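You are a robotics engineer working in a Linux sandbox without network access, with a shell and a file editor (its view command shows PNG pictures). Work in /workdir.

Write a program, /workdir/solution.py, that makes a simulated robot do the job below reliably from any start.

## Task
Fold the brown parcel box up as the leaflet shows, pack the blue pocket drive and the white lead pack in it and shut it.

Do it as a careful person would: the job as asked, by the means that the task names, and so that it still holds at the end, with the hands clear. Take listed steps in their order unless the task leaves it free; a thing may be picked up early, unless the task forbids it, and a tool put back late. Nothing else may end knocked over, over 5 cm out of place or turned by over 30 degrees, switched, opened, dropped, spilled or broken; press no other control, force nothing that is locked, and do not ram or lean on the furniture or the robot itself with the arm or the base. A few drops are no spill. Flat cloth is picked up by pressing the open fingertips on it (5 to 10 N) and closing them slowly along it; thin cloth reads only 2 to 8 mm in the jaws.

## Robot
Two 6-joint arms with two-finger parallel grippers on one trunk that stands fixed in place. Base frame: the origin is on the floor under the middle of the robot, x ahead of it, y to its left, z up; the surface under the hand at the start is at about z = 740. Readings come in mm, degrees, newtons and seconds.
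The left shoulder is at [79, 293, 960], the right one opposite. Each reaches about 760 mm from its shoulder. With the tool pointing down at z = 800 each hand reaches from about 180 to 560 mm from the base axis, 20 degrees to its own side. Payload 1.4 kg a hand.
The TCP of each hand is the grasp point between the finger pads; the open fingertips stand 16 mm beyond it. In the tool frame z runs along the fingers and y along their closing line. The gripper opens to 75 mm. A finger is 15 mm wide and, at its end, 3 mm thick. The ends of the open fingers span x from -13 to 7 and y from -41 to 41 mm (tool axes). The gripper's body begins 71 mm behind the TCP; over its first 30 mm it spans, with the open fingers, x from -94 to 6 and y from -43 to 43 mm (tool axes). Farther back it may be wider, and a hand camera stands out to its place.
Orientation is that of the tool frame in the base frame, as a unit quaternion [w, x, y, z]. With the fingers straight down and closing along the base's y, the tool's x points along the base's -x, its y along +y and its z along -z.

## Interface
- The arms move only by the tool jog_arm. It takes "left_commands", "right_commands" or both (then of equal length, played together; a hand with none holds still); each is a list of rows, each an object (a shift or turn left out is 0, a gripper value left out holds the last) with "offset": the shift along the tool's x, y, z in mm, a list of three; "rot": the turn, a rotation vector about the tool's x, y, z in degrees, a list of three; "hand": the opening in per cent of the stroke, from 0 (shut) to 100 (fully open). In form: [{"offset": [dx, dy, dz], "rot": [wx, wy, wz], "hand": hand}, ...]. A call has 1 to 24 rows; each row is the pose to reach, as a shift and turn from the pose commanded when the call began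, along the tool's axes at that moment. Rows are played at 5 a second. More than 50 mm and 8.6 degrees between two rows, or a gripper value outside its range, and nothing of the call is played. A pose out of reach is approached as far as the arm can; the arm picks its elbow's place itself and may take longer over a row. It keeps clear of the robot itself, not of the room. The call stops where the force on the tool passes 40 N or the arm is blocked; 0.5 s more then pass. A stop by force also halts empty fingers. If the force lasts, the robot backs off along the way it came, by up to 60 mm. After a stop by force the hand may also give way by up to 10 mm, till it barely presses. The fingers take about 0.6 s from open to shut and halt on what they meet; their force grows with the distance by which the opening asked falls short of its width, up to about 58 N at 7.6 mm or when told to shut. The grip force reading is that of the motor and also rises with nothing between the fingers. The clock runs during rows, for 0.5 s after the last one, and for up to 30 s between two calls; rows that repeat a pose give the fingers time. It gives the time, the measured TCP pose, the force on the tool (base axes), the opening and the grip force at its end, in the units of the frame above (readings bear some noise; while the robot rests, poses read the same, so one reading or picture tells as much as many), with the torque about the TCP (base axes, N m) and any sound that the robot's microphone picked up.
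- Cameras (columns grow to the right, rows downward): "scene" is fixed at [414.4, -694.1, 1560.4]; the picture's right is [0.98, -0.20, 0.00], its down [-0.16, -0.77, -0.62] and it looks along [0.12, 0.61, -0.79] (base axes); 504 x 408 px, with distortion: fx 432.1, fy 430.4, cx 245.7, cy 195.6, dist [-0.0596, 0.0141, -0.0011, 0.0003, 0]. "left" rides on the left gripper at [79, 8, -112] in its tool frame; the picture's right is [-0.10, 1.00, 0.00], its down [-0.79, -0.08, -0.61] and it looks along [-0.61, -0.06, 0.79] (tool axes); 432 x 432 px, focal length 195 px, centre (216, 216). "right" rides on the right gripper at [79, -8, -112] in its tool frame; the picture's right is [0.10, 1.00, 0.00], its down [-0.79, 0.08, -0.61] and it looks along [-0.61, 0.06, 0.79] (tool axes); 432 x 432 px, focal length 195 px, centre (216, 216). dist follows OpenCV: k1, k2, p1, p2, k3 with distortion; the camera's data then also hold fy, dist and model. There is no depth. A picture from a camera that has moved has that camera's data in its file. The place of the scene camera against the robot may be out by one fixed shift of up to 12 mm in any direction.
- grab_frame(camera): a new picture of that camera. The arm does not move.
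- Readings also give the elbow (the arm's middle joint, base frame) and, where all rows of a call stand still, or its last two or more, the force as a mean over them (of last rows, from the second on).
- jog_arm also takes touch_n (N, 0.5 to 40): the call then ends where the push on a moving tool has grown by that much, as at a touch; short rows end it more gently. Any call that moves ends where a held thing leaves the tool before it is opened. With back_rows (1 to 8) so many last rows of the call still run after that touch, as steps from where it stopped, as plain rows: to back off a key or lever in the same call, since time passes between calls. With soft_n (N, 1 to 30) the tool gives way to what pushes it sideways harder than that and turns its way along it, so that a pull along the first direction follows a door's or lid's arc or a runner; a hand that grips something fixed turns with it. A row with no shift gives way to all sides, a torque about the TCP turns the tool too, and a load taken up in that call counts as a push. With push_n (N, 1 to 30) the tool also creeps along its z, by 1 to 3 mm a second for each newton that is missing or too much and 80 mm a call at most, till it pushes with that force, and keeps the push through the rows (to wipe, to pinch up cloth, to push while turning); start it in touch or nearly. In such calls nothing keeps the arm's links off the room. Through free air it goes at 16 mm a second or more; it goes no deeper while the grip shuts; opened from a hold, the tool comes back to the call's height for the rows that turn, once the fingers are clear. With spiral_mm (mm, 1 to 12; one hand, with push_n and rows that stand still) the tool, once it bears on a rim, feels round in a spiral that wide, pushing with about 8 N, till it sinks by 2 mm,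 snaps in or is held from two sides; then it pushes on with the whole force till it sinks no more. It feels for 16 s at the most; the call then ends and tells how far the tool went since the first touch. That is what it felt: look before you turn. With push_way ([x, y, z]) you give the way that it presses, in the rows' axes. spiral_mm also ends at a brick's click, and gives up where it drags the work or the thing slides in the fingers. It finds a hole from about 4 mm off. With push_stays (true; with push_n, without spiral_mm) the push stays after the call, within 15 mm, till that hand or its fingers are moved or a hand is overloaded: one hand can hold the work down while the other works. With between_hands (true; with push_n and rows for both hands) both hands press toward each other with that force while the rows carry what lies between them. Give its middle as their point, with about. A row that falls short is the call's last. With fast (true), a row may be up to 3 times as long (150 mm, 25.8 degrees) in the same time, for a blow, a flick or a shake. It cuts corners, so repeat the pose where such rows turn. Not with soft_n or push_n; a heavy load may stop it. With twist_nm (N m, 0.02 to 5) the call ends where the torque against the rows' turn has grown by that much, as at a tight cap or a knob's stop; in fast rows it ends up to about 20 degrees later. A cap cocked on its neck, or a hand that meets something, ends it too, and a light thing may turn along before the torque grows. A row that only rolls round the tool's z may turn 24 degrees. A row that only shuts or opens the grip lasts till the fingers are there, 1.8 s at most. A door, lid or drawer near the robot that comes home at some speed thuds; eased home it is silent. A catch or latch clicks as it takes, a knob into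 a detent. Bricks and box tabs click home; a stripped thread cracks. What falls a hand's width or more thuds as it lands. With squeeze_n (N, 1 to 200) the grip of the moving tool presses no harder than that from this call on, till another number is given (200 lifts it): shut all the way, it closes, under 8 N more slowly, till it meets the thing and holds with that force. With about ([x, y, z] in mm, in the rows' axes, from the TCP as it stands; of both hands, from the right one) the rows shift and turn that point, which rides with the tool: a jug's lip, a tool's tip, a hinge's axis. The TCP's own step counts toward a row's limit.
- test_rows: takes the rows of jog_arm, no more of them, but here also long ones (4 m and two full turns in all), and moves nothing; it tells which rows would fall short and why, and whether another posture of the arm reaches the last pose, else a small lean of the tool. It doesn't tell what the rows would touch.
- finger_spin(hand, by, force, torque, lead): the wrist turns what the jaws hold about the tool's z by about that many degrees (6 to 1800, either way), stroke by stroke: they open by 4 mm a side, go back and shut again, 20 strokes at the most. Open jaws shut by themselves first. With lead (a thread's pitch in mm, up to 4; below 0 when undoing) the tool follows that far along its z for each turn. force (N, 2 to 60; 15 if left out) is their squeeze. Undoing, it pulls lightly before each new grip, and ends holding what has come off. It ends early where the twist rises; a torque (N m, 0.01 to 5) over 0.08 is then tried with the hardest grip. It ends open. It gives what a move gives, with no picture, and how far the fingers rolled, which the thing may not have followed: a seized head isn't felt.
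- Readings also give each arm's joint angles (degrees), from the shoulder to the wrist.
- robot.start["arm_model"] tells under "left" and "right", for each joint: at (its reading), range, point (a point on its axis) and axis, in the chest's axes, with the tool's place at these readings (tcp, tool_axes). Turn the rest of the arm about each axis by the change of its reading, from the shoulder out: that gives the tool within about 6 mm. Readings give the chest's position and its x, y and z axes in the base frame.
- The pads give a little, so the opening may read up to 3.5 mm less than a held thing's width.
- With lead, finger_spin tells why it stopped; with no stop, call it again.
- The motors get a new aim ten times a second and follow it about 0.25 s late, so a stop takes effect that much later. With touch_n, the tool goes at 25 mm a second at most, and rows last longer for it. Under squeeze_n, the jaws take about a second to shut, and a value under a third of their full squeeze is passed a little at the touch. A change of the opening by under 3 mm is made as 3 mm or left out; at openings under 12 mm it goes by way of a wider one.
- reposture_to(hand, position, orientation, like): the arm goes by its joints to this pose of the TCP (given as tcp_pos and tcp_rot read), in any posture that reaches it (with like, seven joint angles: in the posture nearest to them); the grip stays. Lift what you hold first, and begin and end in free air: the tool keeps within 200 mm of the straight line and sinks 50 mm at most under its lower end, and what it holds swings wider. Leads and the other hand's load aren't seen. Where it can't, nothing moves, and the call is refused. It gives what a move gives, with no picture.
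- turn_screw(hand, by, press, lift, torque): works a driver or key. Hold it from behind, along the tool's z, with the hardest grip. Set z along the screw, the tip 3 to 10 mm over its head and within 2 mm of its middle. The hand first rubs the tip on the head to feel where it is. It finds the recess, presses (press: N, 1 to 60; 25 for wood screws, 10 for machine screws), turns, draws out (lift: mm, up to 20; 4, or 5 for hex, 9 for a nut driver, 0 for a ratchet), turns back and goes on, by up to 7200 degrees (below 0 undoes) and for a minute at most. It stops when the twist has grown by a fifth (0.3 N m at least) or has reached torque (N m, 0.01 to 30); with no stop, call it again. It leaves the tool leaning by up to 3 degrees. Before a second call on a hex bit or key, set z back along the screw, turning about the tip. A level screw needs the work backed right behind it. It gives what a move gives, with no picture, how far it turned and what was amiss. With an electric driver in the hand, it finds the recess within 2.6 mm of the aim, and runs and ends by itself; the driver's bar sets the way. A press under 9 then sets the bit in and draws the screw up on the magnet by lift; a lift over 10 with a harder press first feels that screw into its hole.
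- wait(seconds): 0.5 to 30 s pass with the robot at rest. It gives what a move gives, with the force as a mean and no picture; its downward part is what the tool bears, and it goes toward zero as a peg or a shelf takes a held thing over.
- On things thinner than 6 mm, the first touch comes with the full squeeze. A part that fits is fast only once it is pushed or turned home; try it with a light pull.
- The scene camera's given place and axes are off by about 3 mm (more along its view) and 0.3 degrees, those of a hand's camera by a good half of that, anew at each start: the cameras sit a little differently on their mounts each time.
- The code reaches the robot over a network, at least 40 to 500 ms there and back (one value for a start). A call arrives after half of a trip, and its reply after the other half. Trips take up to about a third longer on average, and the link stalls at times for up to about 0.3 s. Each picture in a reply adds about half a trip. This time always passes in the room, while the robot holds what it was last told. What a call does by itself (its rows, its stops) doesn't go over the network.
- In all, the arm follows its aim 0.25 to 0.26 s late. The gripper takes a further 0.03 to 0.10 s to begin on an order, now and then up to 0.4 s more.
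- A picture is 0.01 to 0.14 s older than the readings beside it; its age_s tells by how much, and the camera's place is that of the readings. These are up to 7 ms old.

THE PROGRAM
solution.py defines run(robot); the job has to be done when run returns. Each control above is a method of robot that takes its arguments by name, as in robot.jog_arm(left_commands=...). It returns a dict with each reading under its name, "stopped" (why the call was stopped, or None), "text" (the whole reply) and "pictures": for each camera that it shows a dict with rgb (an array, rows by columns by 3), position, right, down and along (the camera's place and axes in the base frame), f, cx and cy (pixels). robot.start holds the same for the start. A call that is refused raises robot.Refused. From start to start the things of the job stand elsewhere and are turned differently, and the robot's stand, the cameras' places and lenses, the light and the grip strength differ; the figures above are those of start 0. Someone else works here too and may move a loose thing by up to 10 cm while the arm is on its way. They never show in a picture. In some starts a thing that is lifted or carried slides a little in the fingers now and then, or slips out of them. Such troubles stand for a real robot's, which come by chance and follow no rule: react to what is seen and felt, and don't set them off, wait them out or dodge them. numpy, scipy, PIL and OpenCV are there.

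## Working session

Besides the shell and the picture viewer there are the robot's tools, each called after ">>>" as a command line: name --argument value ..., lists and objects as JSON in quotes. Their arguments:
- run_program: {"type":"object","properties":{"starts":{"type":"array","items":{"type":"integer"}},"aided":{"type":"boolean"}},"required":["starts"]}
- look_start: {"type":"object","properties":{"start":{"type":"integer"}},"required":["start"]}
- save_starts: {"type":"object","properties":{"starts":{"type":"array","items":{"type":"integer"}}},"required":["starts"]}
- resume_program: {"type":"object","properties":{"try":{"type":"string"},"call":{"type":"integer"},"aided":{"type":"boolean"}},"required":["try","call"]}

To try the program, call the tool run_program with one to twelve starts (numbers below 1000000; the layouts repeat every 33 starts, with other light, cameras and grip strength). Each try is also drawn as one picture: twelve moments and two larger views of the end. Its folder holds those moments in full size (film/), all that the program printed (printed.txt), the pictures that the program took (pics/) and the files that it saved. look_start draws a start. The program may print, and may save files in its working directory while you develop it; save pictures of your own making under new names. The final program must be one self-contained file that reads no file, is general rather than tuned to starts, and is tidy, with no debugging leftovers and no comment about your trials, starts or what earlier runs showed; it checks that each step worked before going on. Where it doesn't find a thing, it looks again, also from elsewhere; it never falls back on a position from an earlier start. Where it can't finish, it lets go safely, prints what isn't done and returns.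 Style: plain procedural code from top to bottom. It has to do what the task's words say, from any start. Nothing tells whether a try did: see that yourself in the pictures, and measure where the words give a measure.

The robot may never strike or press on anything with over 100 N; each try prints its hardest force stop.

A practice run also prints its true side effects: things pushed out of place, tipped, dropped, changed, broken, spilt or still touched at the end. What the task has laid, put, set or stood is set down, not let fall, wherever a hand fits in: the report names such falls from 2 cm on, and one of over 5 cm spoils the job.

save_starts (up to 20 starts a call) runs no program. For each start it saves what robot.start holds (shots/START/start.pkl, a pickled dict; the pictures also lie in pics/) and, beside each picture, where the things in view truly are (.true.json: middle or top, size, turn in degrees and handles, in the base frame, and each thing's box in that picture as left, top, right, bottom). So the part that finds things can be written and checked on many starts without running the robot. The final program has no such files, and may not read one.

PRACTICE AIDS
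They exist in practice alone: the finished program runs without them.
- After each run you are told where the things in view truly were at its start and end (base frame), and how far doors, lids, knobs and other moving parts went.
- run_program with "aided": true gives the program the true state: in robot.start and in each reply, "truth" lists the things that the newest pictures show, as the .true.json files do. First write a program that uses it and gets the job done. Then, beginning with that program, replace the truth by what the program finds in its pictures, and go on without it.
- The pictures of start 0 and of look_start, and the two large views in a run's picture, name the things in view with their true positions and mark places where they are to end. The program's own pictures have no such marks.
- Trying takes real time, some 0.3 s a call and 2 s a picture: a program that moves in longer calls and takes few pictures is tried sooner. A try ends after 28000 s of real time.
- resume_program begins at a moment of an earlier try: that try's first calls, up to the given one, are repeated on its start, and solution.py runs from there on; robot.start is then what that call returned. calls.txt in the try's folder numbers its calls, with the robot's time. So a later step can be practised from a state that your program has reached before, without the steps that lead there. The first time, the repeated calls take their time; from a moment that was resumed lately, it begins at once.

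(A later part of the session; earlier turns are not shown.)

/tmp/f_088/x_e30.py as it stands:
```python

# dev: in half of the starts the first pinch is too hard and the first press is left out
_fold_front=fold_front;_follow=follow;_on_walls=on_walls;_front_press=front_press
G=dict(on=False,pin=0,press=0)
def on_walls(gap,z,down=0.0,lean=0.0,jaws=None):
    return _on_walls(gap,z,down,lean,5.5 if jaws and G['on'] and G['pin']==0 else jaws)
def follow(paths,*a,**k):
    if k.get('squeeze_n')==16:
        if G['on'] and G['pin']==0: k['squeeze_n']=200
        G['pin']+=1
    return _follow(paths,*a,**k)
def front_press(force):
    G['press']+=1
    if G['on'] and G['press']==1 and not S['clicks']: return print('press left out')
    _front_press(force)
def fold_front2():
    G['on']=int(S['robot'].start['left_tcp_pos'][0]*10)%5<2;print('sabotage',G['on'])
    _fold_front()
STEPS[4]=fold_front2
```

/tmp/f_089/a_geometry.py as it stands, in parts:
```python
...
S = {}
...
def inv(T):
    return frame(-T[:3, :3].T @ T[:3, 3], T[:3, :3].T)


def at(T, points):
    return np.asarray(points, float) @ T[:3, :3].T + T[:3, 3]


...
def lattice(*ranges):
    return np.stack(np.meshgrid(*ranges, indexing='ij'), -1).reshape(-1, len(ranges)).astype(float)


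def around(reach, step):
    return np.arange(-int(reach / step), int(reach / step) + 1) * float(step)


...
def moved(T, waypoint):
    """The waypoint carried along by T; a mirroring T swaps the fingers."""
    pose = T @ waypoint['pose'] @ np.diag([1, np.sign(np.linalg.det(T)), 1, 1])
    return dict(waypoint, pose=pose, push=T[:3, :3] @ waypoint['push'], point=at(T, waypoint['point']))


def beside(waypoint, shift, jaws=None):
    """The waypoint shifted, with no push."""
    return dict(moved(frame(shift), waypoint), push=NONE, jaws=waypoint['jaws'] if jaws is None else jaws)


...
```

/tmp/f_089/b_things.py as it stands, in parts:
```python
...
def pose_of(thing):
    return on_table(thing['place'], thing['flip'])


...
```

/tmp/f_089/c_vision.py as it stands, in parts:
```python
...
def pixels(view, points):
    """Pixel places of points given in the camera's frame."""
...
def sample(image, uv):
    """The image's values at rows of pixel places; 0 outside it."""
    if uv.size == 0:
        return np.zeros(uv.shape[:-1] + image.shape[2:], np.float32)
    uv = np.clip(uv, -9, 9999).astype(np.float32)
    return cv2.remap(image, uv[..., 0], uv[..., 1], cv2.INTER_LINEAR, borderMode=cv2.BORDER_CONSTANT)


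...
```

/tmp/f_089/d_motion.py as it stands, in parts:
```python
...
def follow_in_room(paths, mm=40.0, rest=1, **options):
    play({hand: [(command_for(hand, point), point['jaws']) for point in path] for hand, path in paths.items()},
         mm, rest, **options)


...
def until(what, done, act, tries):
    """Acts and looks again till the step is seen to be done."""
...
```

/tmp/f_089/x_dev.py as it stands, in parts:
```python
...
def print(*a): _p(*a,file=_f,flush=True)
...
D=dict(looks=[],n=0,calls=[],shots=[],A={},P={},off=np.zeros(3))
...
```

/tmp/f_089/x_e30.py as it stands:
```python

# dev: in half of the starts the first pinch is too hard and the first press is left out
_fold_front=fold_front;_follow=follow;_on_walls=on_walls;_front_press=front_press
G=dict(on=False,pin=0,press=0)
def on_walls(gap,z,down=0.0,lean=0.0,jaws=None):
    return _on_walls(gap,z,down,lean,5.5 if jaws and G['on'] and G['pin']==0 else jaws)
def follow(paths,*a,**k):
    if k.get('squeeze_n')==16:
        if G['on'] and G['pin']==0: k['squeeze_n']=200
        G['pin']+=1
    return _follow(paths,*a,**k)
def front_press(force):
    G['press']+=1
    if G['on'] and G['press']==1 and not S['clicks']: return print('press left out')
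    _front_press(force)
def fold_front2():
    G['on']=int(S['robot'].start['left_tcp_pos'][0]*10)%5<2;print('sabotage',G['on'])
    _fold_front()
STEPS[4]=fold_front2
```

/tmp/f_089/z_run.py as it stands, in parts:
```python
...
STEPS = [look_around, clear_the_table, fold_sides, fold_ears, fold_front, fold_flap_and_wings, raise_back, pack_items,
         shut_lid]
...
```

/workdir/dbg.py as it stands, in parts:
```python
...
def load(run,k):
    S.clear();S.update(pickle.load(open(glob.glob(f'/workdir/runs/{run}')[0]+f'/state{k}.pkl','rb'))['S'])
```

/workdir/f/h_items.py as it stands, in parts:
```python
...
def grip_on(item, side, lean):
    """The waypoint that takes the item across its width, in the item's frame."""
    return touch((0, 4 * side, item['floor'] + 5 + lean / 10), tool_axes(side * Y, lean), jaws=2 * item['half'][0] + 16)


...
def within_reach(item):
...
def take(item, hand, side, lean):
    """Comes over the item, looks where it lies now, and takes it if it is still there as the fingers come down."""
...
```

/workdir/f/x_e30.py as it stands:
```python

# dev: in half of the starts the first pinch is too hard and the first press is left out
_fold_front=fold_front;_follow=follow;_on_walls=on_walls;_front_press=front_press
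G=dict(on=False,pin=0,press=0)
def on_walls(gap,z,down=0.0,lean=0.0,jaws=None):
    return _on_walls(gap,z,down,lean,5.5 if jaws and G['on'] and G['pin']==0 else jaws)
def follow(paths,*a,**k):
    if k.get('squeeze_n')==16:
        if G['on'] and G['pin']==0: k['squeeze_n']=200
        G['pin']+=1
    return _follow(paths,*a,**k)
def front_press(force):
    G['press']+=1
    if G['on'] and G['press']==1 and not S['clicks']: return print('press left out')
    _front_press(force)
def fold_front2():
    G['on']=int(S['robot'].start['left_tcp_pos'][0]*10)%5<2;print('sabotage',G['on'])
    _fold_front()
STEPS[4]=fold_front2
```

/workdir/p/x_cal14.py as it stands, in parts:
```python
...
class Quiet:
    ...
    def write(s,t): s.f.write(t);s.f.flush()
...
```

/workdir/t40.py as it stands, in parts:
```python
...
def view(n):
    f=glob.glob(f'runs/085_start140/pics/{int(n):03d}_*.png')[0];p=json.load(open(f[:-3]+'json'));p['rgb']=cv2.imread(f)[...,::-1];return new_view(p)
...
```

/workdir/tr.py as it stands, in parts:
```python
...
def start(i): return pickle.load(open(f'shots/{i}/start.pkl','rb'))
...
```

View /workdir/v/a.png

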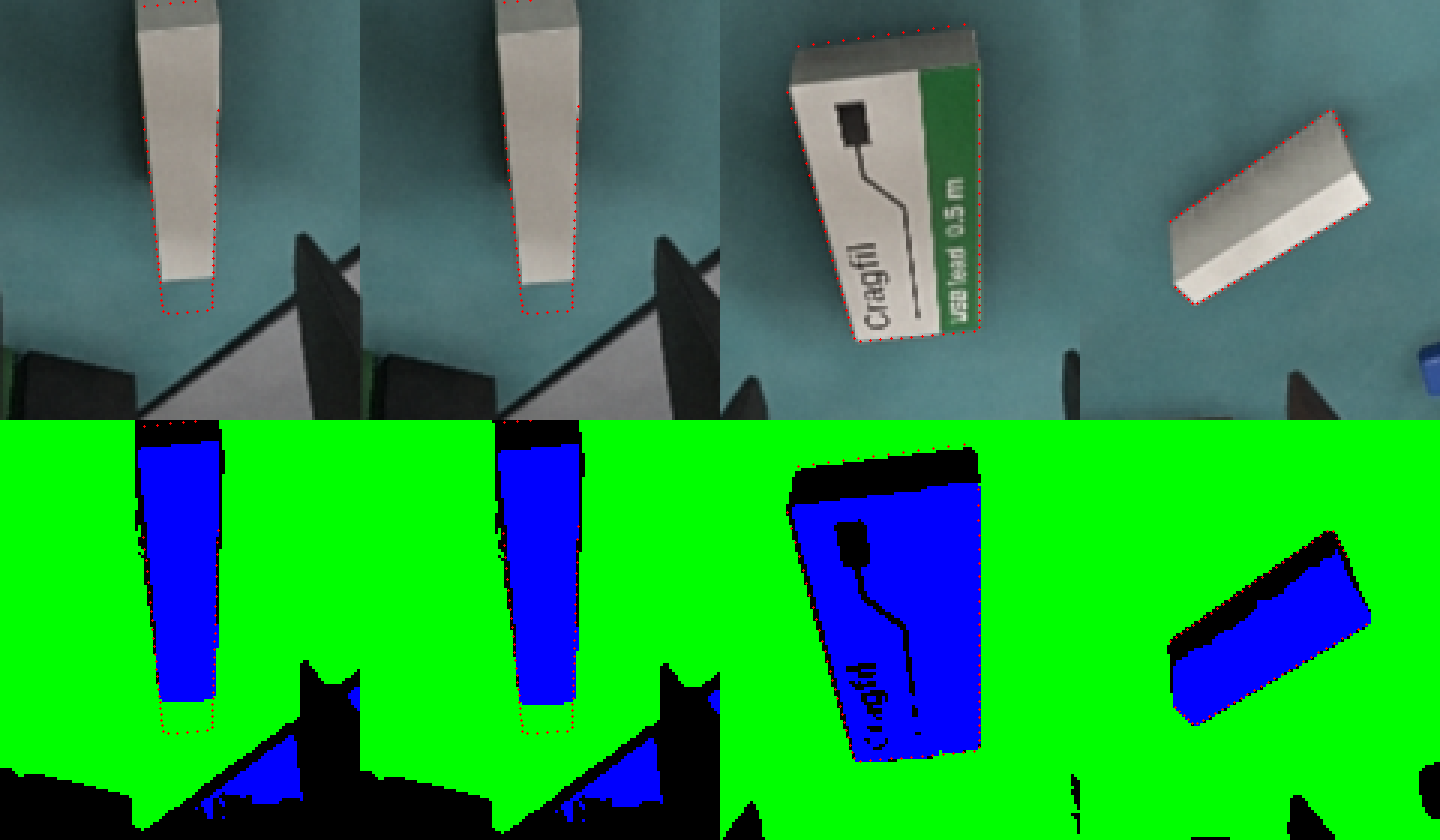

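```bash
cd /workdir; python3 - <<'E'
import pickle,zlib,base64
st=pickle.load(open('/tmp/rp_165.pkl','rb'))['S']
for k in ('cv','reply','views','trail'): st.pop(k,None)
st['box']['place'][:]=(401,-56,180)
st['box']['angles'].update({'side+':89,'side-':89,'front ear+':90,'front ear-':90,'back ear+':92,'back ear-':95,'front':89,'top':88,'inner':92,'back':30,'lid':0,'wing+':90,'wing-':91,'flap':53})
import numpy as np
st['home']=np.array([396.,-84,180])
blob=base64.b64encode(zlib.compress(pickle.dumps(dict(S=st,k=7,n=472,off=np.zeros(3),t=1019)))).decode()
open('f/x_e30.py','w').write('''
_st=still_there
def still_there(item,view):
    top = lattice(*(around(0.8 * half, 4) for half in item['half']), [item['floor'] + item['thick']])
    uv = pixels(view, at(inv(view['pose']) @ pose_of(item), top))
    ok=_st(item,view);print(D['n'],'still',item['name'],ok,'bg %%.2f own %%.2f'%%(sample((view['table']+view['card'])*(1-view[item['colour']]),uv[None]).mean(),sample(view[item['colour']],uv[None]).mean()),item['place'],[p for n,p in D['P'].items() if item['name'] in n])
    return ok
_fi=follow_item
def follow_item(item,view):
    ok=_fi(item,view);print(D['n'],'follow',item['name'],item['thick'],ok,item['place'],[p for n,p in D['P'].items() if item['name'] in n]);return ok
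def try_grips():
    for item in sorted(S['items'],key=lambda i:i['place'][0]):
        got=[]
        def act():
            hand,side,lean=within_reach(item)
            take(item,hand,side,lean)
            end=moved(pose_of(item),grip_on(item,side,lean))
            follow_in_room({hand:[beside(end,z*Z) for z in (0,0,0,15,30,85)]});got.append(1)
        until('grip '+item['name'],lambda:bool(got),act,4)
_run=run
def run(robot):
    global RESUMES
    if robot.start['time_s']>500:
        RESUMES=[(1019,%r,(472,[401,-56,180],{},7))]
    else: STEPS[1:]=[try_grips]
    _run(robot)
''' % blob)
E
python3 mk.py extra=e30; grep -n "S\['[a-z ]*'\] *=" f/g_fold.py | head
```

```text
386:        S['clicks'] = 0
```

>>> run_program --starts '[165,161,64,43,134,100,153,36]' --aided true

```text
start 165: the program ran to its end; ended at 143 s after 63 calls; force stops 0; side effects: none; picture: runs/093_start165/film.png
truly, at the start (base frame, mm): brown parcel box middle [527.0, -114.0, 741.0], turned 167.0 degrees; blue pocket drive middle [673.0, 95.0, 748.0], turned -155.0 degrees; brown parcel box inside top [527.0, -115.0, 743.0], turned 167.0 degrees; white lead pack middle [490.0, 202.0, 750.0], turned -130.0 degrees; brown parcel box right lid wing middle [385.0, -297.0, 741.0], turned to 0.0 degrees (shut 90.0, open 0.0); brown parcel box lid flap middle [460.0, -410.0, 741.0], turned to 0.0 degrees (shut 90.0, open 0.0); brown parcel box right front ear middle [445.0, 15.0, 741.0], turned to -0.0 degrees (shut 90.0, open 0.0); brown parcel box lid middle [482.0, -316.0, 741.0], turned to 0.0 degrees (shut 90.0, open 0.0); brown parcel box right back ear middle [398.0, -193.0, 741.0], turned to 0.0 degrees (shut 90.0, open 0.0); brown parcel box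 right side middle [421.0, -90.0, 741.0], turned to 0.0 degrees (shut 90.0, open 0.0); brown parcel box inner wall middle [562.0, 44.0, 741.0], turned to 0.0 degrees (shut 90.0, open 0.0); brown parcel box wall top middle [556.0, 17.0, 741.0], turned to -0.0 degrees (shut 90.0, open 0.0); brown parcel box front wall middle [550.0, -10.0, 741.0], turned to -0.0 degrees (shut 90.0, open 0.0); brown parcel box left lid wing middle [577.0, -340.0, 741.0], turned to 0.0 degrees (shut 90.0, open 0.0); brown parcel box back wall middle [504.0, -217.0, 741.0], turned to -0.0 degrees (shut 90.0, open 0.0)
truly, at the end (base frame, mm): brown parcel box middle [527.0, -114.0, 741.0], turned 167.0 degrees; blue pocket drive middle [673.0, 95.0, 748.0], turned -155.0 degrees; brown parcel box inside top [527.0, -115.0, 743.0], turned 167.0 degrees; white lead pack middle [490.0, 202.0, 750.0], turned -130.0 degrees; brown parcel box inner wall middle [562.0, 44.0, 741.0], turned to 0.0 degrees (shut 90.0, open 0.0); brown parcel box wall top middle [556.0, 17.0, 741.0], turned to -0.0 degrees (shut 90.0, open 0.0); brown parcel box right front ear middle [445.0, 15.0, 741.0], turned to -0.0 degrees (shut 90.0, open 0.0); brown parcel box front wall middle [550.0, -10.0, 741.0], turned to -0.0 degrees (shut 90.0, open 0.0); brown parcel box left front ear middle [656.0, -33.0, 741.0], turned to -0.0 degrees (shut 90.0, open 0.0); brown parcel box lid flap middle [460.0, -410.0, 741.0], turned to 0.0 degrees (shut 90.0, open 0.0); brown parcel box right lid wing middle [385.0, -297.0, 741.0], turned to 0.0 degrees (shut 90.0, open 0.0); ring binder middle [831.0, 225.0, 899.0], turned -90.0 degrees; brown parcel box lid middle [482.0, -316.0, 741.0], turned to 0.0 degrees (shut 90.0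, open 0.0); brown parcel box right side middle [421.0, -90.0, 741.0], turned to 0.0 degrees (shut 90.0, open 0.0); ring binder middle [828.0, 310.0, 899.0], turned -90.0 degrees; brown parcel box right back ear middle [398.0, -193.0, 741.0], turned to 0.0 degrees (shut 90.0, open 0.0)
truly, parts that move: brown parcel box right lid wing turns from 90 (shut) to 0 (open) degrees: 0 at the start, 0 to 0 on the way, 0 at the end; brown parcel box lid flap turns from 90 (shut) to 0 (open) degrees: 0 at the start, 0 to 0 on the way, 0 at the end; brown parcel box right front ear turns from 90 (shut) to 0 (open) degrees: -0 at the start, -0 to -0 on the way, -0 at the end; brown parcel box lid turns from 90 (shut) to 0 (open) degrees: 0 at the start, 0 to 0 on the way, 0 at the end; brown parcel box right back ear turns from 90 (shut) to 0 (open) degrees: 0 at the start, 0 to 0 on the way, 0 at the end; brown parcel box right side turns from 90 (shut) to 0 (open) degrees: 0 at the start, 0 to 0 on the way, 0 at the end; brown parcel box inner wall turns from 90 (shut) to 0 (open) degrees: 0 at the start, 0 to 0 on the way, 0 at the end; brown parcel box wall top turns from 90 (shut) to 0 (open) degrees: -0 at the start, -0 to -0 on the way, -0 at the end

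start 161: the program ran to its end; ended at 143 s after 72 calls; force stops 0; side effects: none; picture: runs/093_start161/film.png
truly, at the start (base frame, mm): brown parcel box middle [457.0, -164.0, 741.0], turned -152.0 degrees; blue pocket drive middle [488.0, 108.0, 748.0], turned -31.0 degrees; brown parcel box inside top [458.0, -165.0, 743.0], turned -152.0 degrees; white lead pack middle [350.0, 128.0, 750.0], turned 21.0 degrees; brown parcel box inner wall middle [381.0, -21.0, 741.0], turned to 0.0 degrees (shut 90.0, open 0.0); brown parcel box wall top middle [394.0, -45.0, 741.0], turned to -0.0 degrees (shut 90.0, open 0.0); brown parcel box right back ear middle [411.0, -308.0, 741.0], turned to 0.0 degrees (shut 90.0, open 0.0); brown parcel box right lid wing middle [469.0, -396.0, 741.0], turned to 0.0 degrees (shut 90.0, open 0.0); brown parcel box front wall middle [407.0, -70.0, 741.0], turned to -0.0 degrees (shut 90.0, open 0.0); brown parcel box left front ear middle [503.0, -18.0, 741.0], turned to -0.0 degrees (shut 90.0, open 0.0); brown parcel box right front ear middle [311.0, -120.0, 741.0], turned to -0.0 degrees (shut 90.0, open 0.0); brown parcel box right side middle [361.0, -215.0, 741.0], turned to 0.0 degrees (shut 90.0, open 0.0); brown parcel box lid middle [555.0, -347.0, 741.0], turned to 0.0 degrees (shut 90.0, open 0.0); brown parcel box back wall middle [507.0, -258.0, 741.0], turned to -0.0 degrees (shut 90.0, open 0.0); brown parcel box lid flap middle [600.0, -432.0, 741.0], turned to 0.0 degrees (shut 90.0, open 0.0); brown parcel box left side middle [553.0, -113.0, 741.0], turned to 0.0 degrees (shut 90.0, open 0.0)
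truly, at the end (base frame, mm): brown parcel box middle [457.0, -164.0, 741.0], turned -152.0 degrees; blue pocket drive middle [489.0, 109.0, 748.0], turned -31.0 degrees; brown parcel box inside top [458.0, -165.0, 743.0], turned -152.0 degrees; white lead pack middle [349.0, 129.0, 750.0], turned 22.0 degrees; brown parcel box right back ear middle [411.0, -308.0, 741.0], turned to 0.0 degrees (shut 90.0, open 0.0); brown parcel box right lid wing middle [469.0, -396.0, 741.0], turned to 0.0 degrees (shut 90.0, open 0.0); brown parcel box right side middle [361.0, -215.0, 741.0], turned to 0.0 degrees (shut 90.0, open 0.0); brown parcel box lid middle [555.0, -347.0, 741.0], turned to 0.0 degrees (shut 90.0, open 0.0); brown parcel box back wall middle [507.0, -258.0, 741.0], turned to -0.0 degrees (shut 90.0, open 0.0); brown parcel box lid flap middle [600.0, -432.0, 741.0], turned to 0.0 degrees (shut 90.0, open 0.0); brown parcel box left lid wing middle [643.0, -303.0, 741.0], turned to 0.0 degrees (shut 90.0, open 0.0); brown parcel box left back ear middle [603.0, -206.0, 741.0], turned to 0.0 degrees (shut 90.0, open 0.0); brown parcel box front wall middle [407.0, -70.0, 741.0], turned to -0.0 degrees (shut 90.0, open 0.0)
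truly, parts that move: brown parcel box inner wall turns from 90 (shut) to 0 (open) degrees: 0 at the start, 0 to 0 on the way, 0 at the end; brown parcel box wall top turns from 90 (shut) to 0 (open) degrees: -0 at the start, -0 to -0 on the way, -0 at the end; brown parcel box right back ear turns from 90 (shut) to 0 (open) degrees: 0 at the start, 0 to 0 on the way, 0 at the end; brown parcel box right lid wing turns from 90 (shut) to 0 (open) degrees: 0 at the start, 0 to 0 on the way, 0 at the end; brown parcel box front wall turns from 90 (shut) to 0 (open) degrees: -0 at the start, -0 to -0 on the way, -0 at the end; brown parcel box left front ear turns from 90 (shut) to 0 (open) degrees: -0 at the start, -0 to -0 on the way, -0 at the end; brown parcel box right front ear turns from 90 (shut) to 0 (open) degrees: -0 at the start, -0 to -0 on the way, -0 at the end; brown parcel box right side turns from 90 (shut) to 0 (open) degrees: 0 at the start, 0 to 0 on the way, 0 at the end

start 64: the program ran to its end; ended at 141 s after 72 calls; force stops 0; side effects: none; picture: runs/093_start64/film.png
truly, at the start (base frame, mm): brown parcel box middle [442.0, -123.0, 741.0], turned -147.0 degrees; blue pocket drive middle [456.0, 182.0, 748.0], turned 124.0 degrees; brown parcel box inside top [443.0, -124.0, 743.0], turned -147.0 degrees; white lead pack middle [342.0, 141.0, 750.0], turned -100.0 degrees; brown parcel box right lid wing middle [476.0, -353.0, 741.0], turned to 0.0 degrees (shut 90.0, open 0.0); brown parcel box right back ear middle [410.0, -271.0, 741.0], turned to 0.0 degrees (shut 90.0, open 0.0); brown parcel box lid flap middle [609.0, -376.0, 741.0], turned to 0.0 degrees (shut 90.0, open 0.0); brown parcel box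 lid middle [556.0, -296.0, 741.0], turned to 0.0 degrees (shut 90.0, open 0.0); brown parcel box right side middle [351.0, -183.0, 741.0], turned to 0.0 degrees (shut 90.0, open 0.0); brown parcel box back wall middle [500.0, -211.0, 741.0], turned to -0.0 degrees (shut 90.0, open 0.0)
truly, at the end (base frame, mm): brown parcel box middle [442.0, -123.0, 741.0], turned -147.0 degrees; blue pocket drive middle [456.0, 182.0, 748.0], turned 124.0 degrees; brown parcel box inside top [443.0, -124.0, 743.0], turned -147.0 degrees; white lead pack middle [342.0, 141.0, 750.0], turned -100.0 degrees; brown parcel box right lid wing middle [476.0, -353.0, 741.0], turned to 0.0 degrees (shut 90.0, open 0.0); brown parcel box right back ear middle [410.0, -271.0, 741.0], turned to 0.0 degrees (shut 90.0, open 0.0); brown parcel box right side middle [351.0, -183.0, 741.0], turned to 0.0 degrees (shut 90.0, open 0.0); brown parcel box lid middle [556.0, -296.0, 741.0], turned to 0.0 degrees (shut 90.0, open 0.0); brown parcel box back wall middle [500.0, -211.0, 741.0], turned to -0.0 degrees (shut 90.0, open 0.0); brown parcel box lid flap middle [609.0, -376.0, 741.0], turned to 0.0 degrees (shut 90.0, open 0.0); brown parcel box right front ear middle [292.0, -93.0, 741.0], turned to -0.0 degrees (shut 90.0, open 0.0); brown parcel box inner wall middle [353.0, 12.0, 741.0], turned to 0.0 degrees (shut 90.0, open 0.0); brown parcel box left lid wing middle [640.0, -244.0, 741.0], turned to 0.0 degrees (shut 90.0, open 0.0); brown parcel box left front ear middle [473.0, 27.0, 741.0], turned to -0.0 degrees (shut 90.0, open 0.0); brown parcel box wall top middle [368.0, -11.0, 741.0], turned to -0.0 degrees (shut 90.0, open 0.0)
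truly, parts that move: brown parcel box right lid wing turns from 90 (shut) to 0 (open) degrees: 0 at the start, 0 to 0 on the way, 0 at the end; brown parcel box right back ear turns from 90 (shut) to 0 (open) degrees: 0 at the start, 0 to 0 on the way, 0 at the end; brown parcel box lid flap turns from 90 (shut) to 0 (open) degrees: 0 at the start, 0 to 0 on the way, 0 at the end; brown parcel box lid turns from 90 (shut) to 0 (open) degrees: 0 at the start, 0 to 0 on the way, 0 at the end; brown parcel box right side turns from 90 (shut) to 0 (open) degrees: 0 at the start, 0 to 0 on the way, 0 at the end; brown parcel box back wall turns from 90 (shut) to 0 (open) degrees: -0 at the start, -0 to -0 on the way, -0 at the end; brown parcel box inner wall turns from 90 (shut) to 0 (open) degrees: 0 at the start, 0 to 0 on the way, 0 at the end; brown parcel box left front ear turns from 90 (shut) to 0 (open) degrees: -0 at the start, -0 to -0 on the way, -0 at the end

start 43: the program ran to its end; ended at 164 s after 72 calls; force stops 0; side effects: none; picture: runs/093_start43/film.png
truly, at the start (base frame, mm): brown parcel box middle [363.0, -204.0, 741.0], turned -156.0 degrees; blue pocket drive middle [548.0, 67.0, 748.0], turned -38.0 degrees; brown parcel box inside top [364.0, -206.0, 743.0], turned -156.0 degrees; white lead pack middle [427.0, 190.0, 750.0], turned -90.0 degrees; brown parcel box right side middle [264.0, -248.0, 741.0], turned to 0.0 degrees (shut 90.0, open 0.0); brown parcel box back wall middle [406.0, -301.0, 741.0], turned to -0.0 degrees (shut 90.0, open 0.0); brown parcel box front wall middle [320.0, -107.0, 741.0], turned to -0.0 degrees (shut 90.0, open 0.0); brown parcel box right back ear middle [307.0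, -345.0, 741.0], turned to 0.0 degrees (shut 90.0, open 0.0); brown parcel box right front ear middle [221.0, -150.0, 741.0], turned to -0.0 degrees (shut 90.0, open 0.0); brown parcel box wall top middle [309.0, -81.0, 741.0], turned to -0.0 degrees (shut 90.0, open 0.0); brown parcel box left side middle [463.0, -160.0, 741.0], turned to 0.0 degrees (shut 90.0, open 0.0); brown parcel box inner wall middle [298.0, -56.0, 741.0], turned to 0.0 degrees (shut 90.0, open 0.0); brown parcel box left back ear middle [505.0, -257.0, 741.0], turned to 0.0 degrees (shut 90.0, open 0.0); brown parcel box left front ear middle [419.0, -62.0, 741.0], turned to -0.0 degrees (shut 90.0, open 0.0); brown parcel box lid middle [447.0, -394.0, 741.0], turned to 0.0 degrees (shut 90.0, open 0.0); brown parcel box right lid wing middle [359.0, -436.0, 741.0], turned to 0.0 degrees (shut 90.0, open 0.0)
truly, at the end (base frame, mm): brown parcel box middle [363.0, -204.0, 741.0], turned -156.0 degrees; blue pocket drive middle [549.0, 67.0, 748.0], turned -38.0 degrees; brown parcel box inside top [364.0, -206.0, 743.0], turned -156.0 degrees; white lead pack middle [426.0, 190.0, 750.0], turned -90.0 degrees; brown parcel box right lid wing middle [359.0, -436.0, 741.0], turned to 0.0 degrees (shut 90.0, open 0.0); brown parcel box right back ear middle [307.0, -345.0, 741.0], turned to 0.0 degrees (shut 90.0, open 0.0); brown parcel box lid middle [447.0, -394.0, 741.0], turned to 0.0 degrees (shut 90.0, open 0.0); brown parcel box back wall middle [406.0, -301.0, 741.0], turned to -0.0 degrees (shut 90.0, open 0.0); brown parcel box right side middle [264.0, -248.0, 741.0], turned to 0.0 degrees (shut 90.0, open 0.0); brown parcel box lid flap middle [486.0, -482.0, 741.0], turned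 to 0.0 degrees (shut 90.0, open 0.0); brown parcel box left lid wing middle [539.0, -357.0, 741.0], turned to 0.0 degrees (shut 90.0, open 0.0); brown parcel box left back ear middle [505.0, -257.0, 741.0], turned to 0.0 degrees (shut 90.0, open 0.0); brown parcel box right front ear middle [221.0, -150.0, 741.0], turned to -0.0 degrees (shut 90.0, open 0.0); brown parcel box left side middle [463.0, -160.0, 741.0], turned to 0.0 degrees (shut 90.0, open 0.0); brown parcel box front wall middle [320.0, -107.0, 741.0], turned to -0.0 degrees (shut 90.0, open 0.0); brown parcel box wall top middle [309.0, -81.0, 741.0], turned to -0.0 degrees (shut 90.0, open 0.0)
truly, parts that move: brown parcel box right side turns from 90 (shut) to 0 (open) degrees: 0 at the start, 0 to 0 on the way, 0 at the end; brown parcel box back wall turns from 90 (shut) to 0 (open) degrees: -0 at the start, -0 to -0 on the way, -0 at the end; brown parcel box front wall turns from 90 (shut) to 0 (open) degrees: -0 at the start, -0 to -0 on the way, -0 at the end; brown parcel box right back ear turns from 90 (shut) to 0 (open) degrees: 0 at the start, 0 to 0 on the way, 0 at the end; brown parcel box right front ear turns from 90 (shut) to 0 (open) degrees: -0 at the start, -0 to -0 on the way, -0 at the end; brown parcel box wall top turns from 90 (shut) to 0 (open) degrees: -0 at the start, -0 to -0 on the way, -0 at the end; brown parcel box left side turns from 90 (shut) to 0 (open) degrees: 0 at the start, 0 to 0 on the way, 0 at the end; brown parcel box inner wall turns from 90 (shut) to 0 (open) degrees: 0 at the start, 0 to 0 on the way, 0 at the end

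start 134: the program ran to its end; ended at 146 s after 73 calls; force stops 0; side effects: none; picture: runs/093_start134/film.png
truly, at the start (base frame, mm): brown parcel box middle [328.0, -24.0, 741.0], turned -169.0 degrees; blue pocket drive middle [448.0, 198.0, 748.0], turned -48.0 degrees; brown parcel box inside top [329.0, -25.0, 743.0], turned -169.0 degrees; white lead pack middle [318.0, 271.0, 750.0], turned 179.0 degrees; brown parcel box back wall middle [349.0, -128.0, 741.0], turned to -0.0 degrees (shut 90.0, open 0.0); brown parcel box inner wall middle [297.0, 135.0, 741.0], turned to 0.0 degrees (shut 90.0, open 0.0); brown parcel box right side middle [222.0, -45.0, 741.0], turned to 0.0 degrees (shut 90.0, open 0.0); brown parcel box wall top middle [302.0, 108.0, 741.0], turned to -0.0 degrees (shut 90.0, open 0.0); brown parcel box right back ear middle [242.0, -148.0, 741.0], turned to 0.0 degrees (shut 90.0, open 0.0); brown parcel box left side middle [435.0, -3.0, 741.0], turned to 0.0 degrees (shut 90.0, open 0.0); brown parcel box front wall middle [308.0, 81.0, 741.0], turned to -0.0 degrees (shut 90.0, open 0.0); brown parcel box left front ear middle [414.0, 103.0, 741.0], turned to -0.0 degrees (shut 90.0, open 0.0); brown parcel box left back ear middle [455.0, -106.0, 741.0], turned to 0.0 degrees (shut 90.0, open 0.0); brown parcel box right front ear middle [201.0, 61.0, 741.0], turned to -0.0 degrees (shut 90.0, open 0.0); brown parcel box lid middle [368.0, -227.0, 741.0], turned to 0.0 degrees (shut 90.0, open 0.0); brown parcel box right lid wing middle [273.0, -249.0, 741.0], turned to 0.0 degrees (shut 90.0, open 0.0)
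truly, at the end (base frame, mm): brown parcel box middle [328.0, -24.0, 741.0], turned -169.0 degrees; blue pocket drive middle [447.0, 197.0, 748.0], turned -48.0 degrees; brown parcel box inside top [329.0, -25.0, 743.0], turned -169.0 degrees; white lead pack middle [318.0, 271.0, 750.0], turned 179.0 degrees; brown parcel box lid flap middle [387.0, -322.0, 741.0], turned to 0.0 degrees (shut 90.0, open 0.0); brown parcel box right lid wing middle [273.0, -249.0, 741.0], turned to 0.0 degrees (shut 90.0, open 0.0); brown parcel box lid middle [368.0, -227.0, 741.0], turned to 0.0 degrees (shut 90.0, open 0.0); brown parcel box inner wall middle [297.0, 135.0, 741.0], turned to 0.0 degrees (shut 90.0, open 0.0); brown parcel box wall top middle [302.0, 108.0, 741.0], turned to -0.0 degrees (shut 90.0, open 0.0); brown parcel box left lid wing middle [466.0, -211.0, 741.0], turned to 0.0 degrees (shut 90.0, open 0.0); brown parcel box front wall middle [308.0, 81.0, 741.0], turned to -0.0 degrees (shut 90.0, open 0.0); brown parcel box left front ear middle [414.0, 103.0, 741.0], turned to -0.0 degrees (shut 90.0, open 0.0); brown parcel box right back ear middle [242.0, -148.0, 741.0], turned to 0.0 degrees (shut 90.0, open 0.0); brown parcel box back wall middle [349.0, -128.0, 741.0], turned to -0.0 degrees (shut 90.0, open 0.0); brown parcel box right front ear middle [201.0, 61.0, 741.0], turned to -0.0 degrees (shut 90.0, open 0.0); brown parcel box left back ear middle [455.0, -106.0, 741.0], turned to 0.0 degrees (shut 90.0, open 0.0)
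truly, parts that move: brown parcel box back wall turns from 90 (shut) to 0 (open) degrees: -0 at the start, -0 to -0 on the way, -0 at the end; brown parcel box inner wall turns from 90 (shut) to 0 (open) degrees: 0 at the start, 0 to 0 on the way, 0 at the end; brown parcel box right side turns from 90 (shut) to 0 (open) degrees: 0 at the start, 0 to 0 on the way, 0 at the end; brown parcel box wall top turns from 90 (shut) to 0 (open) degrees: -0 at the start, -0 to -0 on the way, -0 at the end; brown parcel box right back ear turns from 90 (shut) to 0 (open) degrees: 0 at the start, 0 to 0 on the way, 0 at the end; brown parcel box left side turns from 90 (shut) to 0 (open) degrees: 0 at the start, 0 to 0 on the way, 0 at the end; brown parcel box front wall turns from 90 (shut) to 0 (open) degrees: -0 at the start, -0 to -0 on the way, -0 at the end; brown parcel box left front ear turns from 90 (shut) to 0 (open) degrees: -0 at the start, -0 to -0 on the way, -0 at the end

start 100: the program ran to its end; ended at 228 s after 94 calls; force stops 0; side effects: none; picture: runs/093_start100/film.png
truly, at the start (base frame, mm): brown parcel box middle [473.0, -213.0, 741.0], turned 170.0 degrees; blue pocket drive middle [705.0, 28.0, 748.0], turned -50.0 degrees; brown parcel box inside top [473.0, -214.0, 743.0], turned 170.0 degrees; white lead pack middle [517.0, 82.0, 750.0], turned 52.0 degrees; brown parcel box right side middle [366.0, -194.0, 741.0], turned to 0.0 degrees (shut 90.0, open 0.0); brown parcel box right back ear middle [348.0, -298.0, 741.0], turned to 0.0 degrees (shut 90.0, open 0.0); brown parcel box right front ear middle [385.0, -88.0, 741.0], turned to -0.0 degrees (shut 90.0, open 0.0); brown parcel box back wall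 middle [455.0, -317.0, 741.0], turned to -0.0 degrees (shut 90.0, open 0.0); brown parcel box front wall middle [491.0, -108.0, 741.0], turned to -0.0 degrees (shut 90.0, open 0.0); brown parcel box right lid wing middle [340.0, -403.0, 741.0], turned to 0.0 degrees (shut 90.0, open 0.0); brown parcel box wall top middle [496.0, -81.0, 741.0], turned to -0.0 degrees (shut 90.0, open 0.0); brown parcel box lid middle [438.0, -417.0, 741.0], turned to 0.0 degrees (shut 90.0, open 0.0); brown parcel box inner wall middle [501.0, -54.0, 741.0], turned to 0.0 degrees (shut 90.0, open 0.0); brown parcel box left side middle [580.0, -231.0, 741.0], turned to 0.0 degrees (shut 90.0, open 0.0); brown parcel box left back ear middle [562.0, -335.0, 741.0], turned to 0.0 degrees (shut 90.0, open 0.0); brown parcel box left front ear middle [599.0, -125.0, 741.0], turned to -0.0 degrees (shut 90.0, open 0.0)
truly, at the end (base frame, mm): brown parcel box middle [473.0, -213.0, 741.0], turned 170.0 degrees; blue pocket drive middle [612.0, 106.0, 748.0], turned -51.0 degrees; brown parcel box inside top [473.0, -214.0, 743.0], turned 170.0 degrees; white lead pack middle [484.0, 109.0, 750.0], turned 52.0 degrees; brown parcel box right lid wing middle [340.0, -403.0, 741.0], turned to 0.0 degrees (shut 90.0, open 0.0); brown parcel box lid middle [438.0, -417.0, 741.0], turned to 0.0 degrees (shut 90.0, open 0.0); brown parcel box lid flap middle [421.0, -512.0, 741.0], turned to 0.0 degrees (shut 90.0, open 0.0); brown parcel box right back ear middle [348.0, -298.0, 741.0], turned to 0.0 degrees (shut 90.0, open 0.0); brown parcel box back wall middle [455.0, -317.0, 741.0], turned to -0.0 degrees (shut 90.0, open 0.0); brown parcel box left lid wing middle [534.0, -437.0,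 741.0], turned to 0.0 degrees (shut 90.0, open 0.0); brown parcel box right side middle [366.0, -194.0, 741.0], turned to 0.0 degrees (shut 90.0, open 0.0); brown parcel box left back ear middle [562.0, -335.0, 741.0], turned to 0.0 degrees (shut 90.0, open 0.0); brown parcel box left side middle [580.0, -231.0, 741.0], turned to 0.0 degrees (shut 90.0, open 0.0); brown parcel box right front ear middle [385.0, -88.0, 741.0], turned to -0.0 degrees (shut 90.0, open 0.0); brown parcel box front wall middle [491.0, -108.0, 741.0], turned to -0.0 degrees (shut 90.0, open 0.0)
truly, parts that move: brown parcel box right side turns from 90 (shut) to 0 (open) degrees: 0 at the start, 0 to 0 on the way, 0 at the end; brown parcel box right back ear turns from 90 (shut) to 0 (open) degrees: 0 at the start, 0 to 0 on the way, 0 at the end; brown parcel box right front ear turns from 90 (shut) to 0 (open) degrees: -0 at the start, -0 to -0 on the way, -0 at the end; brown parcel box back wall turns from 90 (shut) to 0 (open) degrees: -0 at the start, -0 to -0 on the way, -0 at the end; brown parcel box front wall turns from 90 (shut) to 0 (open) degrees: -0 at the start, -0 to -0 on the way, -0 at the end; brown parcel box right lid wing turns from 90 (shut) to 0 (open) degrees: 0 at the start, 0 to 0 on the way, 0 at the end; brown parcel box wall top turns from 90 (shut) to 0 (open) degrees: -0 at the start, -0 to -0 on the way, -0 at the end; brown parcel box lid turns from 90 (shut) to 0 (open) degrees: 0 at the start, 0 to 0 on the way, 0 at the end

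start 153: the program ran to its end; ended at 186 s after 92 calls; force stops 0; side effects: none; picture: runs/093_start153/film.png
truly, at the start (base frame, mm): brown parcel box middle [362.0, -195.0, 741.0], turned -169.0 degrees; blue pocket drive middle [573.0, 36.0, 748.0], turned -12.0 degrees; brown parcel box inside top [363.0, -197.0, 743.0], turned -169.0 degrees; white lead pack middle [435.0, 114.0, 750.0], turned 129.0 degrees; brown parcel box right side middle [256.0, -216.0, 741.0], turned to 0.0 degrees (shut 90.0, open 0.0); brown parcel box right back ear middle [276.0, -320.0, 741.0], turned to 0.0 degrees (shut 90.0, open 0.0); brown parcel box back wall middle [383.0, -300.0, 741.0], turned to -0.0 degrees (shut 90.0, open 0.0); brown parcel box right front ear middle [235.0, -111.0, 741.0], turned to -0.0 degrees (shut 90.0, open 0.0); brown parcel box front wall middle [342.0, -91.0, 741.0], turned to -0.0 degrees (shut 90.0, open 0.0); brown parcel box left side middle [469.0, -174.0, 741.0], turned to 0.0 degrees (shut 90.0, open 0.0); brown parcel box right lid wing middle [306.0, -421.0, 741.0], turned to 0.0 degrees (shut 90.0, open 0.0); brown parcel box lid middle [402.0, -399.0, 741.0], turned to 0.0 degrees (shut 90.0, open 0.0); brown parcel box left back ear middle [489.0, -278.0, 741.0], turned to 0.0 degrees (shut 90.0, open 0.0); brown parcel box wall top middle [336.0, -64.0, 741.0], turned to -0.0 degrees (shut 90.0, open 0.0); brown parcel box inner wall middle [331.0, -37.0, 741.0], turned to 0.0 degrees (shut 90.0, open 0.0); brown parcel box left front ear middle [448.0, -69.0, 741.0], turned to -0.0 degrees (shut 90.0, open 0.0)
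truly, at the end (base frame, mm): brown parcel box middle [362.0, -195.0, 741.0], turned -169.0 degrees; blue pocket drive middle [553.0, 66.0, 748.0], turned -13.0 degrees; brown parcel box inside top [363.0, -197.0, 743.0], turned -169.0 degrees; white lead pack middle [429.0, 125.0, 750.0], turned 129.0 degrees; brown parcel box right lid wing middle [306.0, -421.0, 741.0], turned to 0.0 degrees (shut 90.0, open 0.0); brown parcel box left front ear middle [448.0, -69.0, 741.0], turned to -0.0 degrees (shut 90.0, open 0.0); brown parcel box lid middle [402.0, -399.0, 741.0], turned to 0.0 degrees (shut 90.0, open 0.0); brown parcel box right back ear middle [276.0, -320.0, 741.0], turned to 0.0 degrees (shut 90.0, open 0.0); brown parcel box inner wall middle [331.0, -37.0, 741.0], turned to 0.0 degrees (shut 90.0, open 0.0); brown parcel box lid flap middle [421.0, -493.0, 741.0], turned to 0.0 degrees (shut 90.0, open 0.0); brown parcel box wall top middle [336.0, -64.0, 741.0], turned to -0.0 degrees (shut 90.0, open 0.0); brown parcel box back wall middle [383.0, -300.0, 741.0], turned to -0.0 degrees (shut 90.0, open 0.0); ring binder middle [731.0, 175.0, 899.0], turned -90.0 degrees; brown parcel box front wall middle [342.0, -91.0, 741.0], turned to -0.0 degrees (shut 90.0, open 0.0); brown parcel box left lid wing middle [499.0, -383.0, 741.0], turned to 0.0 degrees (shut 90.0, open 0.0); ring binder middle [728.0, 260.0, 899.0], turned -90.0 degrees
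truly, parts that move: brown parcel box right side turns from 90 (shut) to 0 (open) degrees: 0 at the start, 0 to 0 on the way, 0 at the end; brown parcel box right back ear turns from 90 (shut) to 0 (open) degrees: 0 at the start, 0 to 0 on the way, 0 at the end; brown parcel box back wall turns from 90 (shut) to 0 (open) degrees: -0 at the start, -0 to -0 on the way, -0 at the end; brown parcel box right front ear turns from 90 (shut) to 0 (open) degrees: -0 at the start, -0 to -0 on the way, -0 at the end; brown parcel box front wall turns from 90 (shut) to 0 (open) degrees: -0 at the start, -0 to -0 on the way, -0 at the end; brown parcel box left side turns from 90 (shut) to 0 (open) degrees: 0 at the start, 0 to 0 on the way, 0 at the end; brown parcel box right lid wing turns from 90 (shut) to 0 (open) degrees: 0 at the start, 0 to 0 on the way, 0 at the end; brown parcel box lid turns from 90 (shut) to 0 (open) degrees: 0 at the start, 0 to 0 on the way, 0 at the end

start 36: the program ran to its end; ended at 161 s after 73 calls; force stops 0; side effects: none; picture: runs/093_start36/film.png
truly, at the start (base frame, mm): brown parcel box middle [530.0, -216.0, 741.0], turned 19.0 degrees; blue pocket drive middle [510.0, 257.0, 748.0], turned -13.0 degrees; brown parcel box inside top [530.0, -214.0, 743.0], turned 19.0 degrees; white lead pack middle [362.0, 261.0, 750.0], turned 112.0 degrees; brown parcel box left front ear middle [462.0, -353.0, 741.0], turned to -0.0 degrees (shut 90.0, open 0.0); brown parcel box left side middle [427.0, -251.0, 741.0], turned to 0.0 degrees (shut 90.0, open 0.0); brown parcel box inner wall middle [582.0, -369.0, 741.0], turned to 0.0 degrees (shut 90.0, open 0.0); brown parcel box wall top middle [573.0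, -343.0, 741.0], turned to -0.0 degrees (shut 90.0, open 0.0); brown parcel box front wall middle [564.0, -317.0, 741.0], turned to -0.0 degrees (shut 90.0, open 0.0); brown parcel box left back ear middle [393.0, -151.0, 741.0], turned to 0.0 degrees (shut 90.0, open 0.0)
truly, at the end (base frame, mm): brown parcel box middle [530.0, -216.0, 741.0], turned 19.0 degrees; blue pocket drive middle [510.0, 257.0, 748.0], turned -13.0 degrees; brown parcel box inside top [530.0, -214.0, 743.0], turned 19.0 degrees; white lead pack middle [361.0, 261.0, 750.0], turned 112.0 degrees; brown parcel box left front ear middle [462.0, -353.0, 741.0], turned to -0.0 degrees (shut 90.0, open 0.0); brown parcel box left side middle [427.0, -251.0, 741.0], turned to 0.0 degrees (shut 90.0, open 0.0); brown parcel box wall top middle [573.0, -343.0, 741.0], turned to -0.0 degrees (shut 90.0, open 0.0); brown parcel box inner wall middle [582.0, -369.0, 741.0], turned to 0.0 degrees (shut 90.0, open 0.0); brown parcel box front wall middle [564.0, -317.0, 741.0], turned to -0.0 degrees (shut 90.0, open 0.0); brown parcel box left back ear middle [393.0, -151.0, 741.0], turned to 0.0 degrees (shut 90.0, open 0.0); brown parcel box lid flap middle [433.0, 72.0, 741.0], turned to 0.0 degrees (shut 90.0, open 0.0); brown parcel box back wall middle [496.0, -115.0, 741.0], turned to -0.0 degrees (shut 90.0, open 0.0); brown parcel box left lid wing middle [369.0, -48.0, 741.0], turned to 0.0 degrees (shut 90.0, open 0.0); brown parcel box right front ear middle [667.0, -283.0, 741.0], turned to -0.0 degrees (shut 90.0, open 0.0)
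truly, parts that move: brown parcel box left front ear turns from 90 (shut) to 0 (open) degrees: -0 at the start, -0 to -0 on the way, -0 at the end; brown parcel box left side turns from 90 (shut) to 0 (open) degrees: 0 at the start, 0 to 0 on the way, 0 at the end; brown parcel box inner wall turns from 90 (shut) to 0 (open) degrees: 0 at the start, 0 to 0 on the way, 0 at the end; brown parcel box wall top turns from 90 (shut) to 0 (open) degrees: -0 at the start, -0 to -0 on the way, -0 at the end; brown parcel box front wall turns from 90 (shut) to 0 (open) degrees: -0 at the start, -0 to -0 on the way, -0 at the end; brown parcel box left back ear turns from 90 (shut) to 0 (open) degrees: 0 at the start, 0 to 0 on the way, 0 at the end; brown parcel box lid flap turns from 90 (shut) to 0 (open) degrees: 0 at the start, 0 to 0 on the way, 0 at the end; brown parcel box back wall turns from 90 (shut) to 0 (open) degrees: -0 at the start, -0 to -0 on the way, -0 at the end
```

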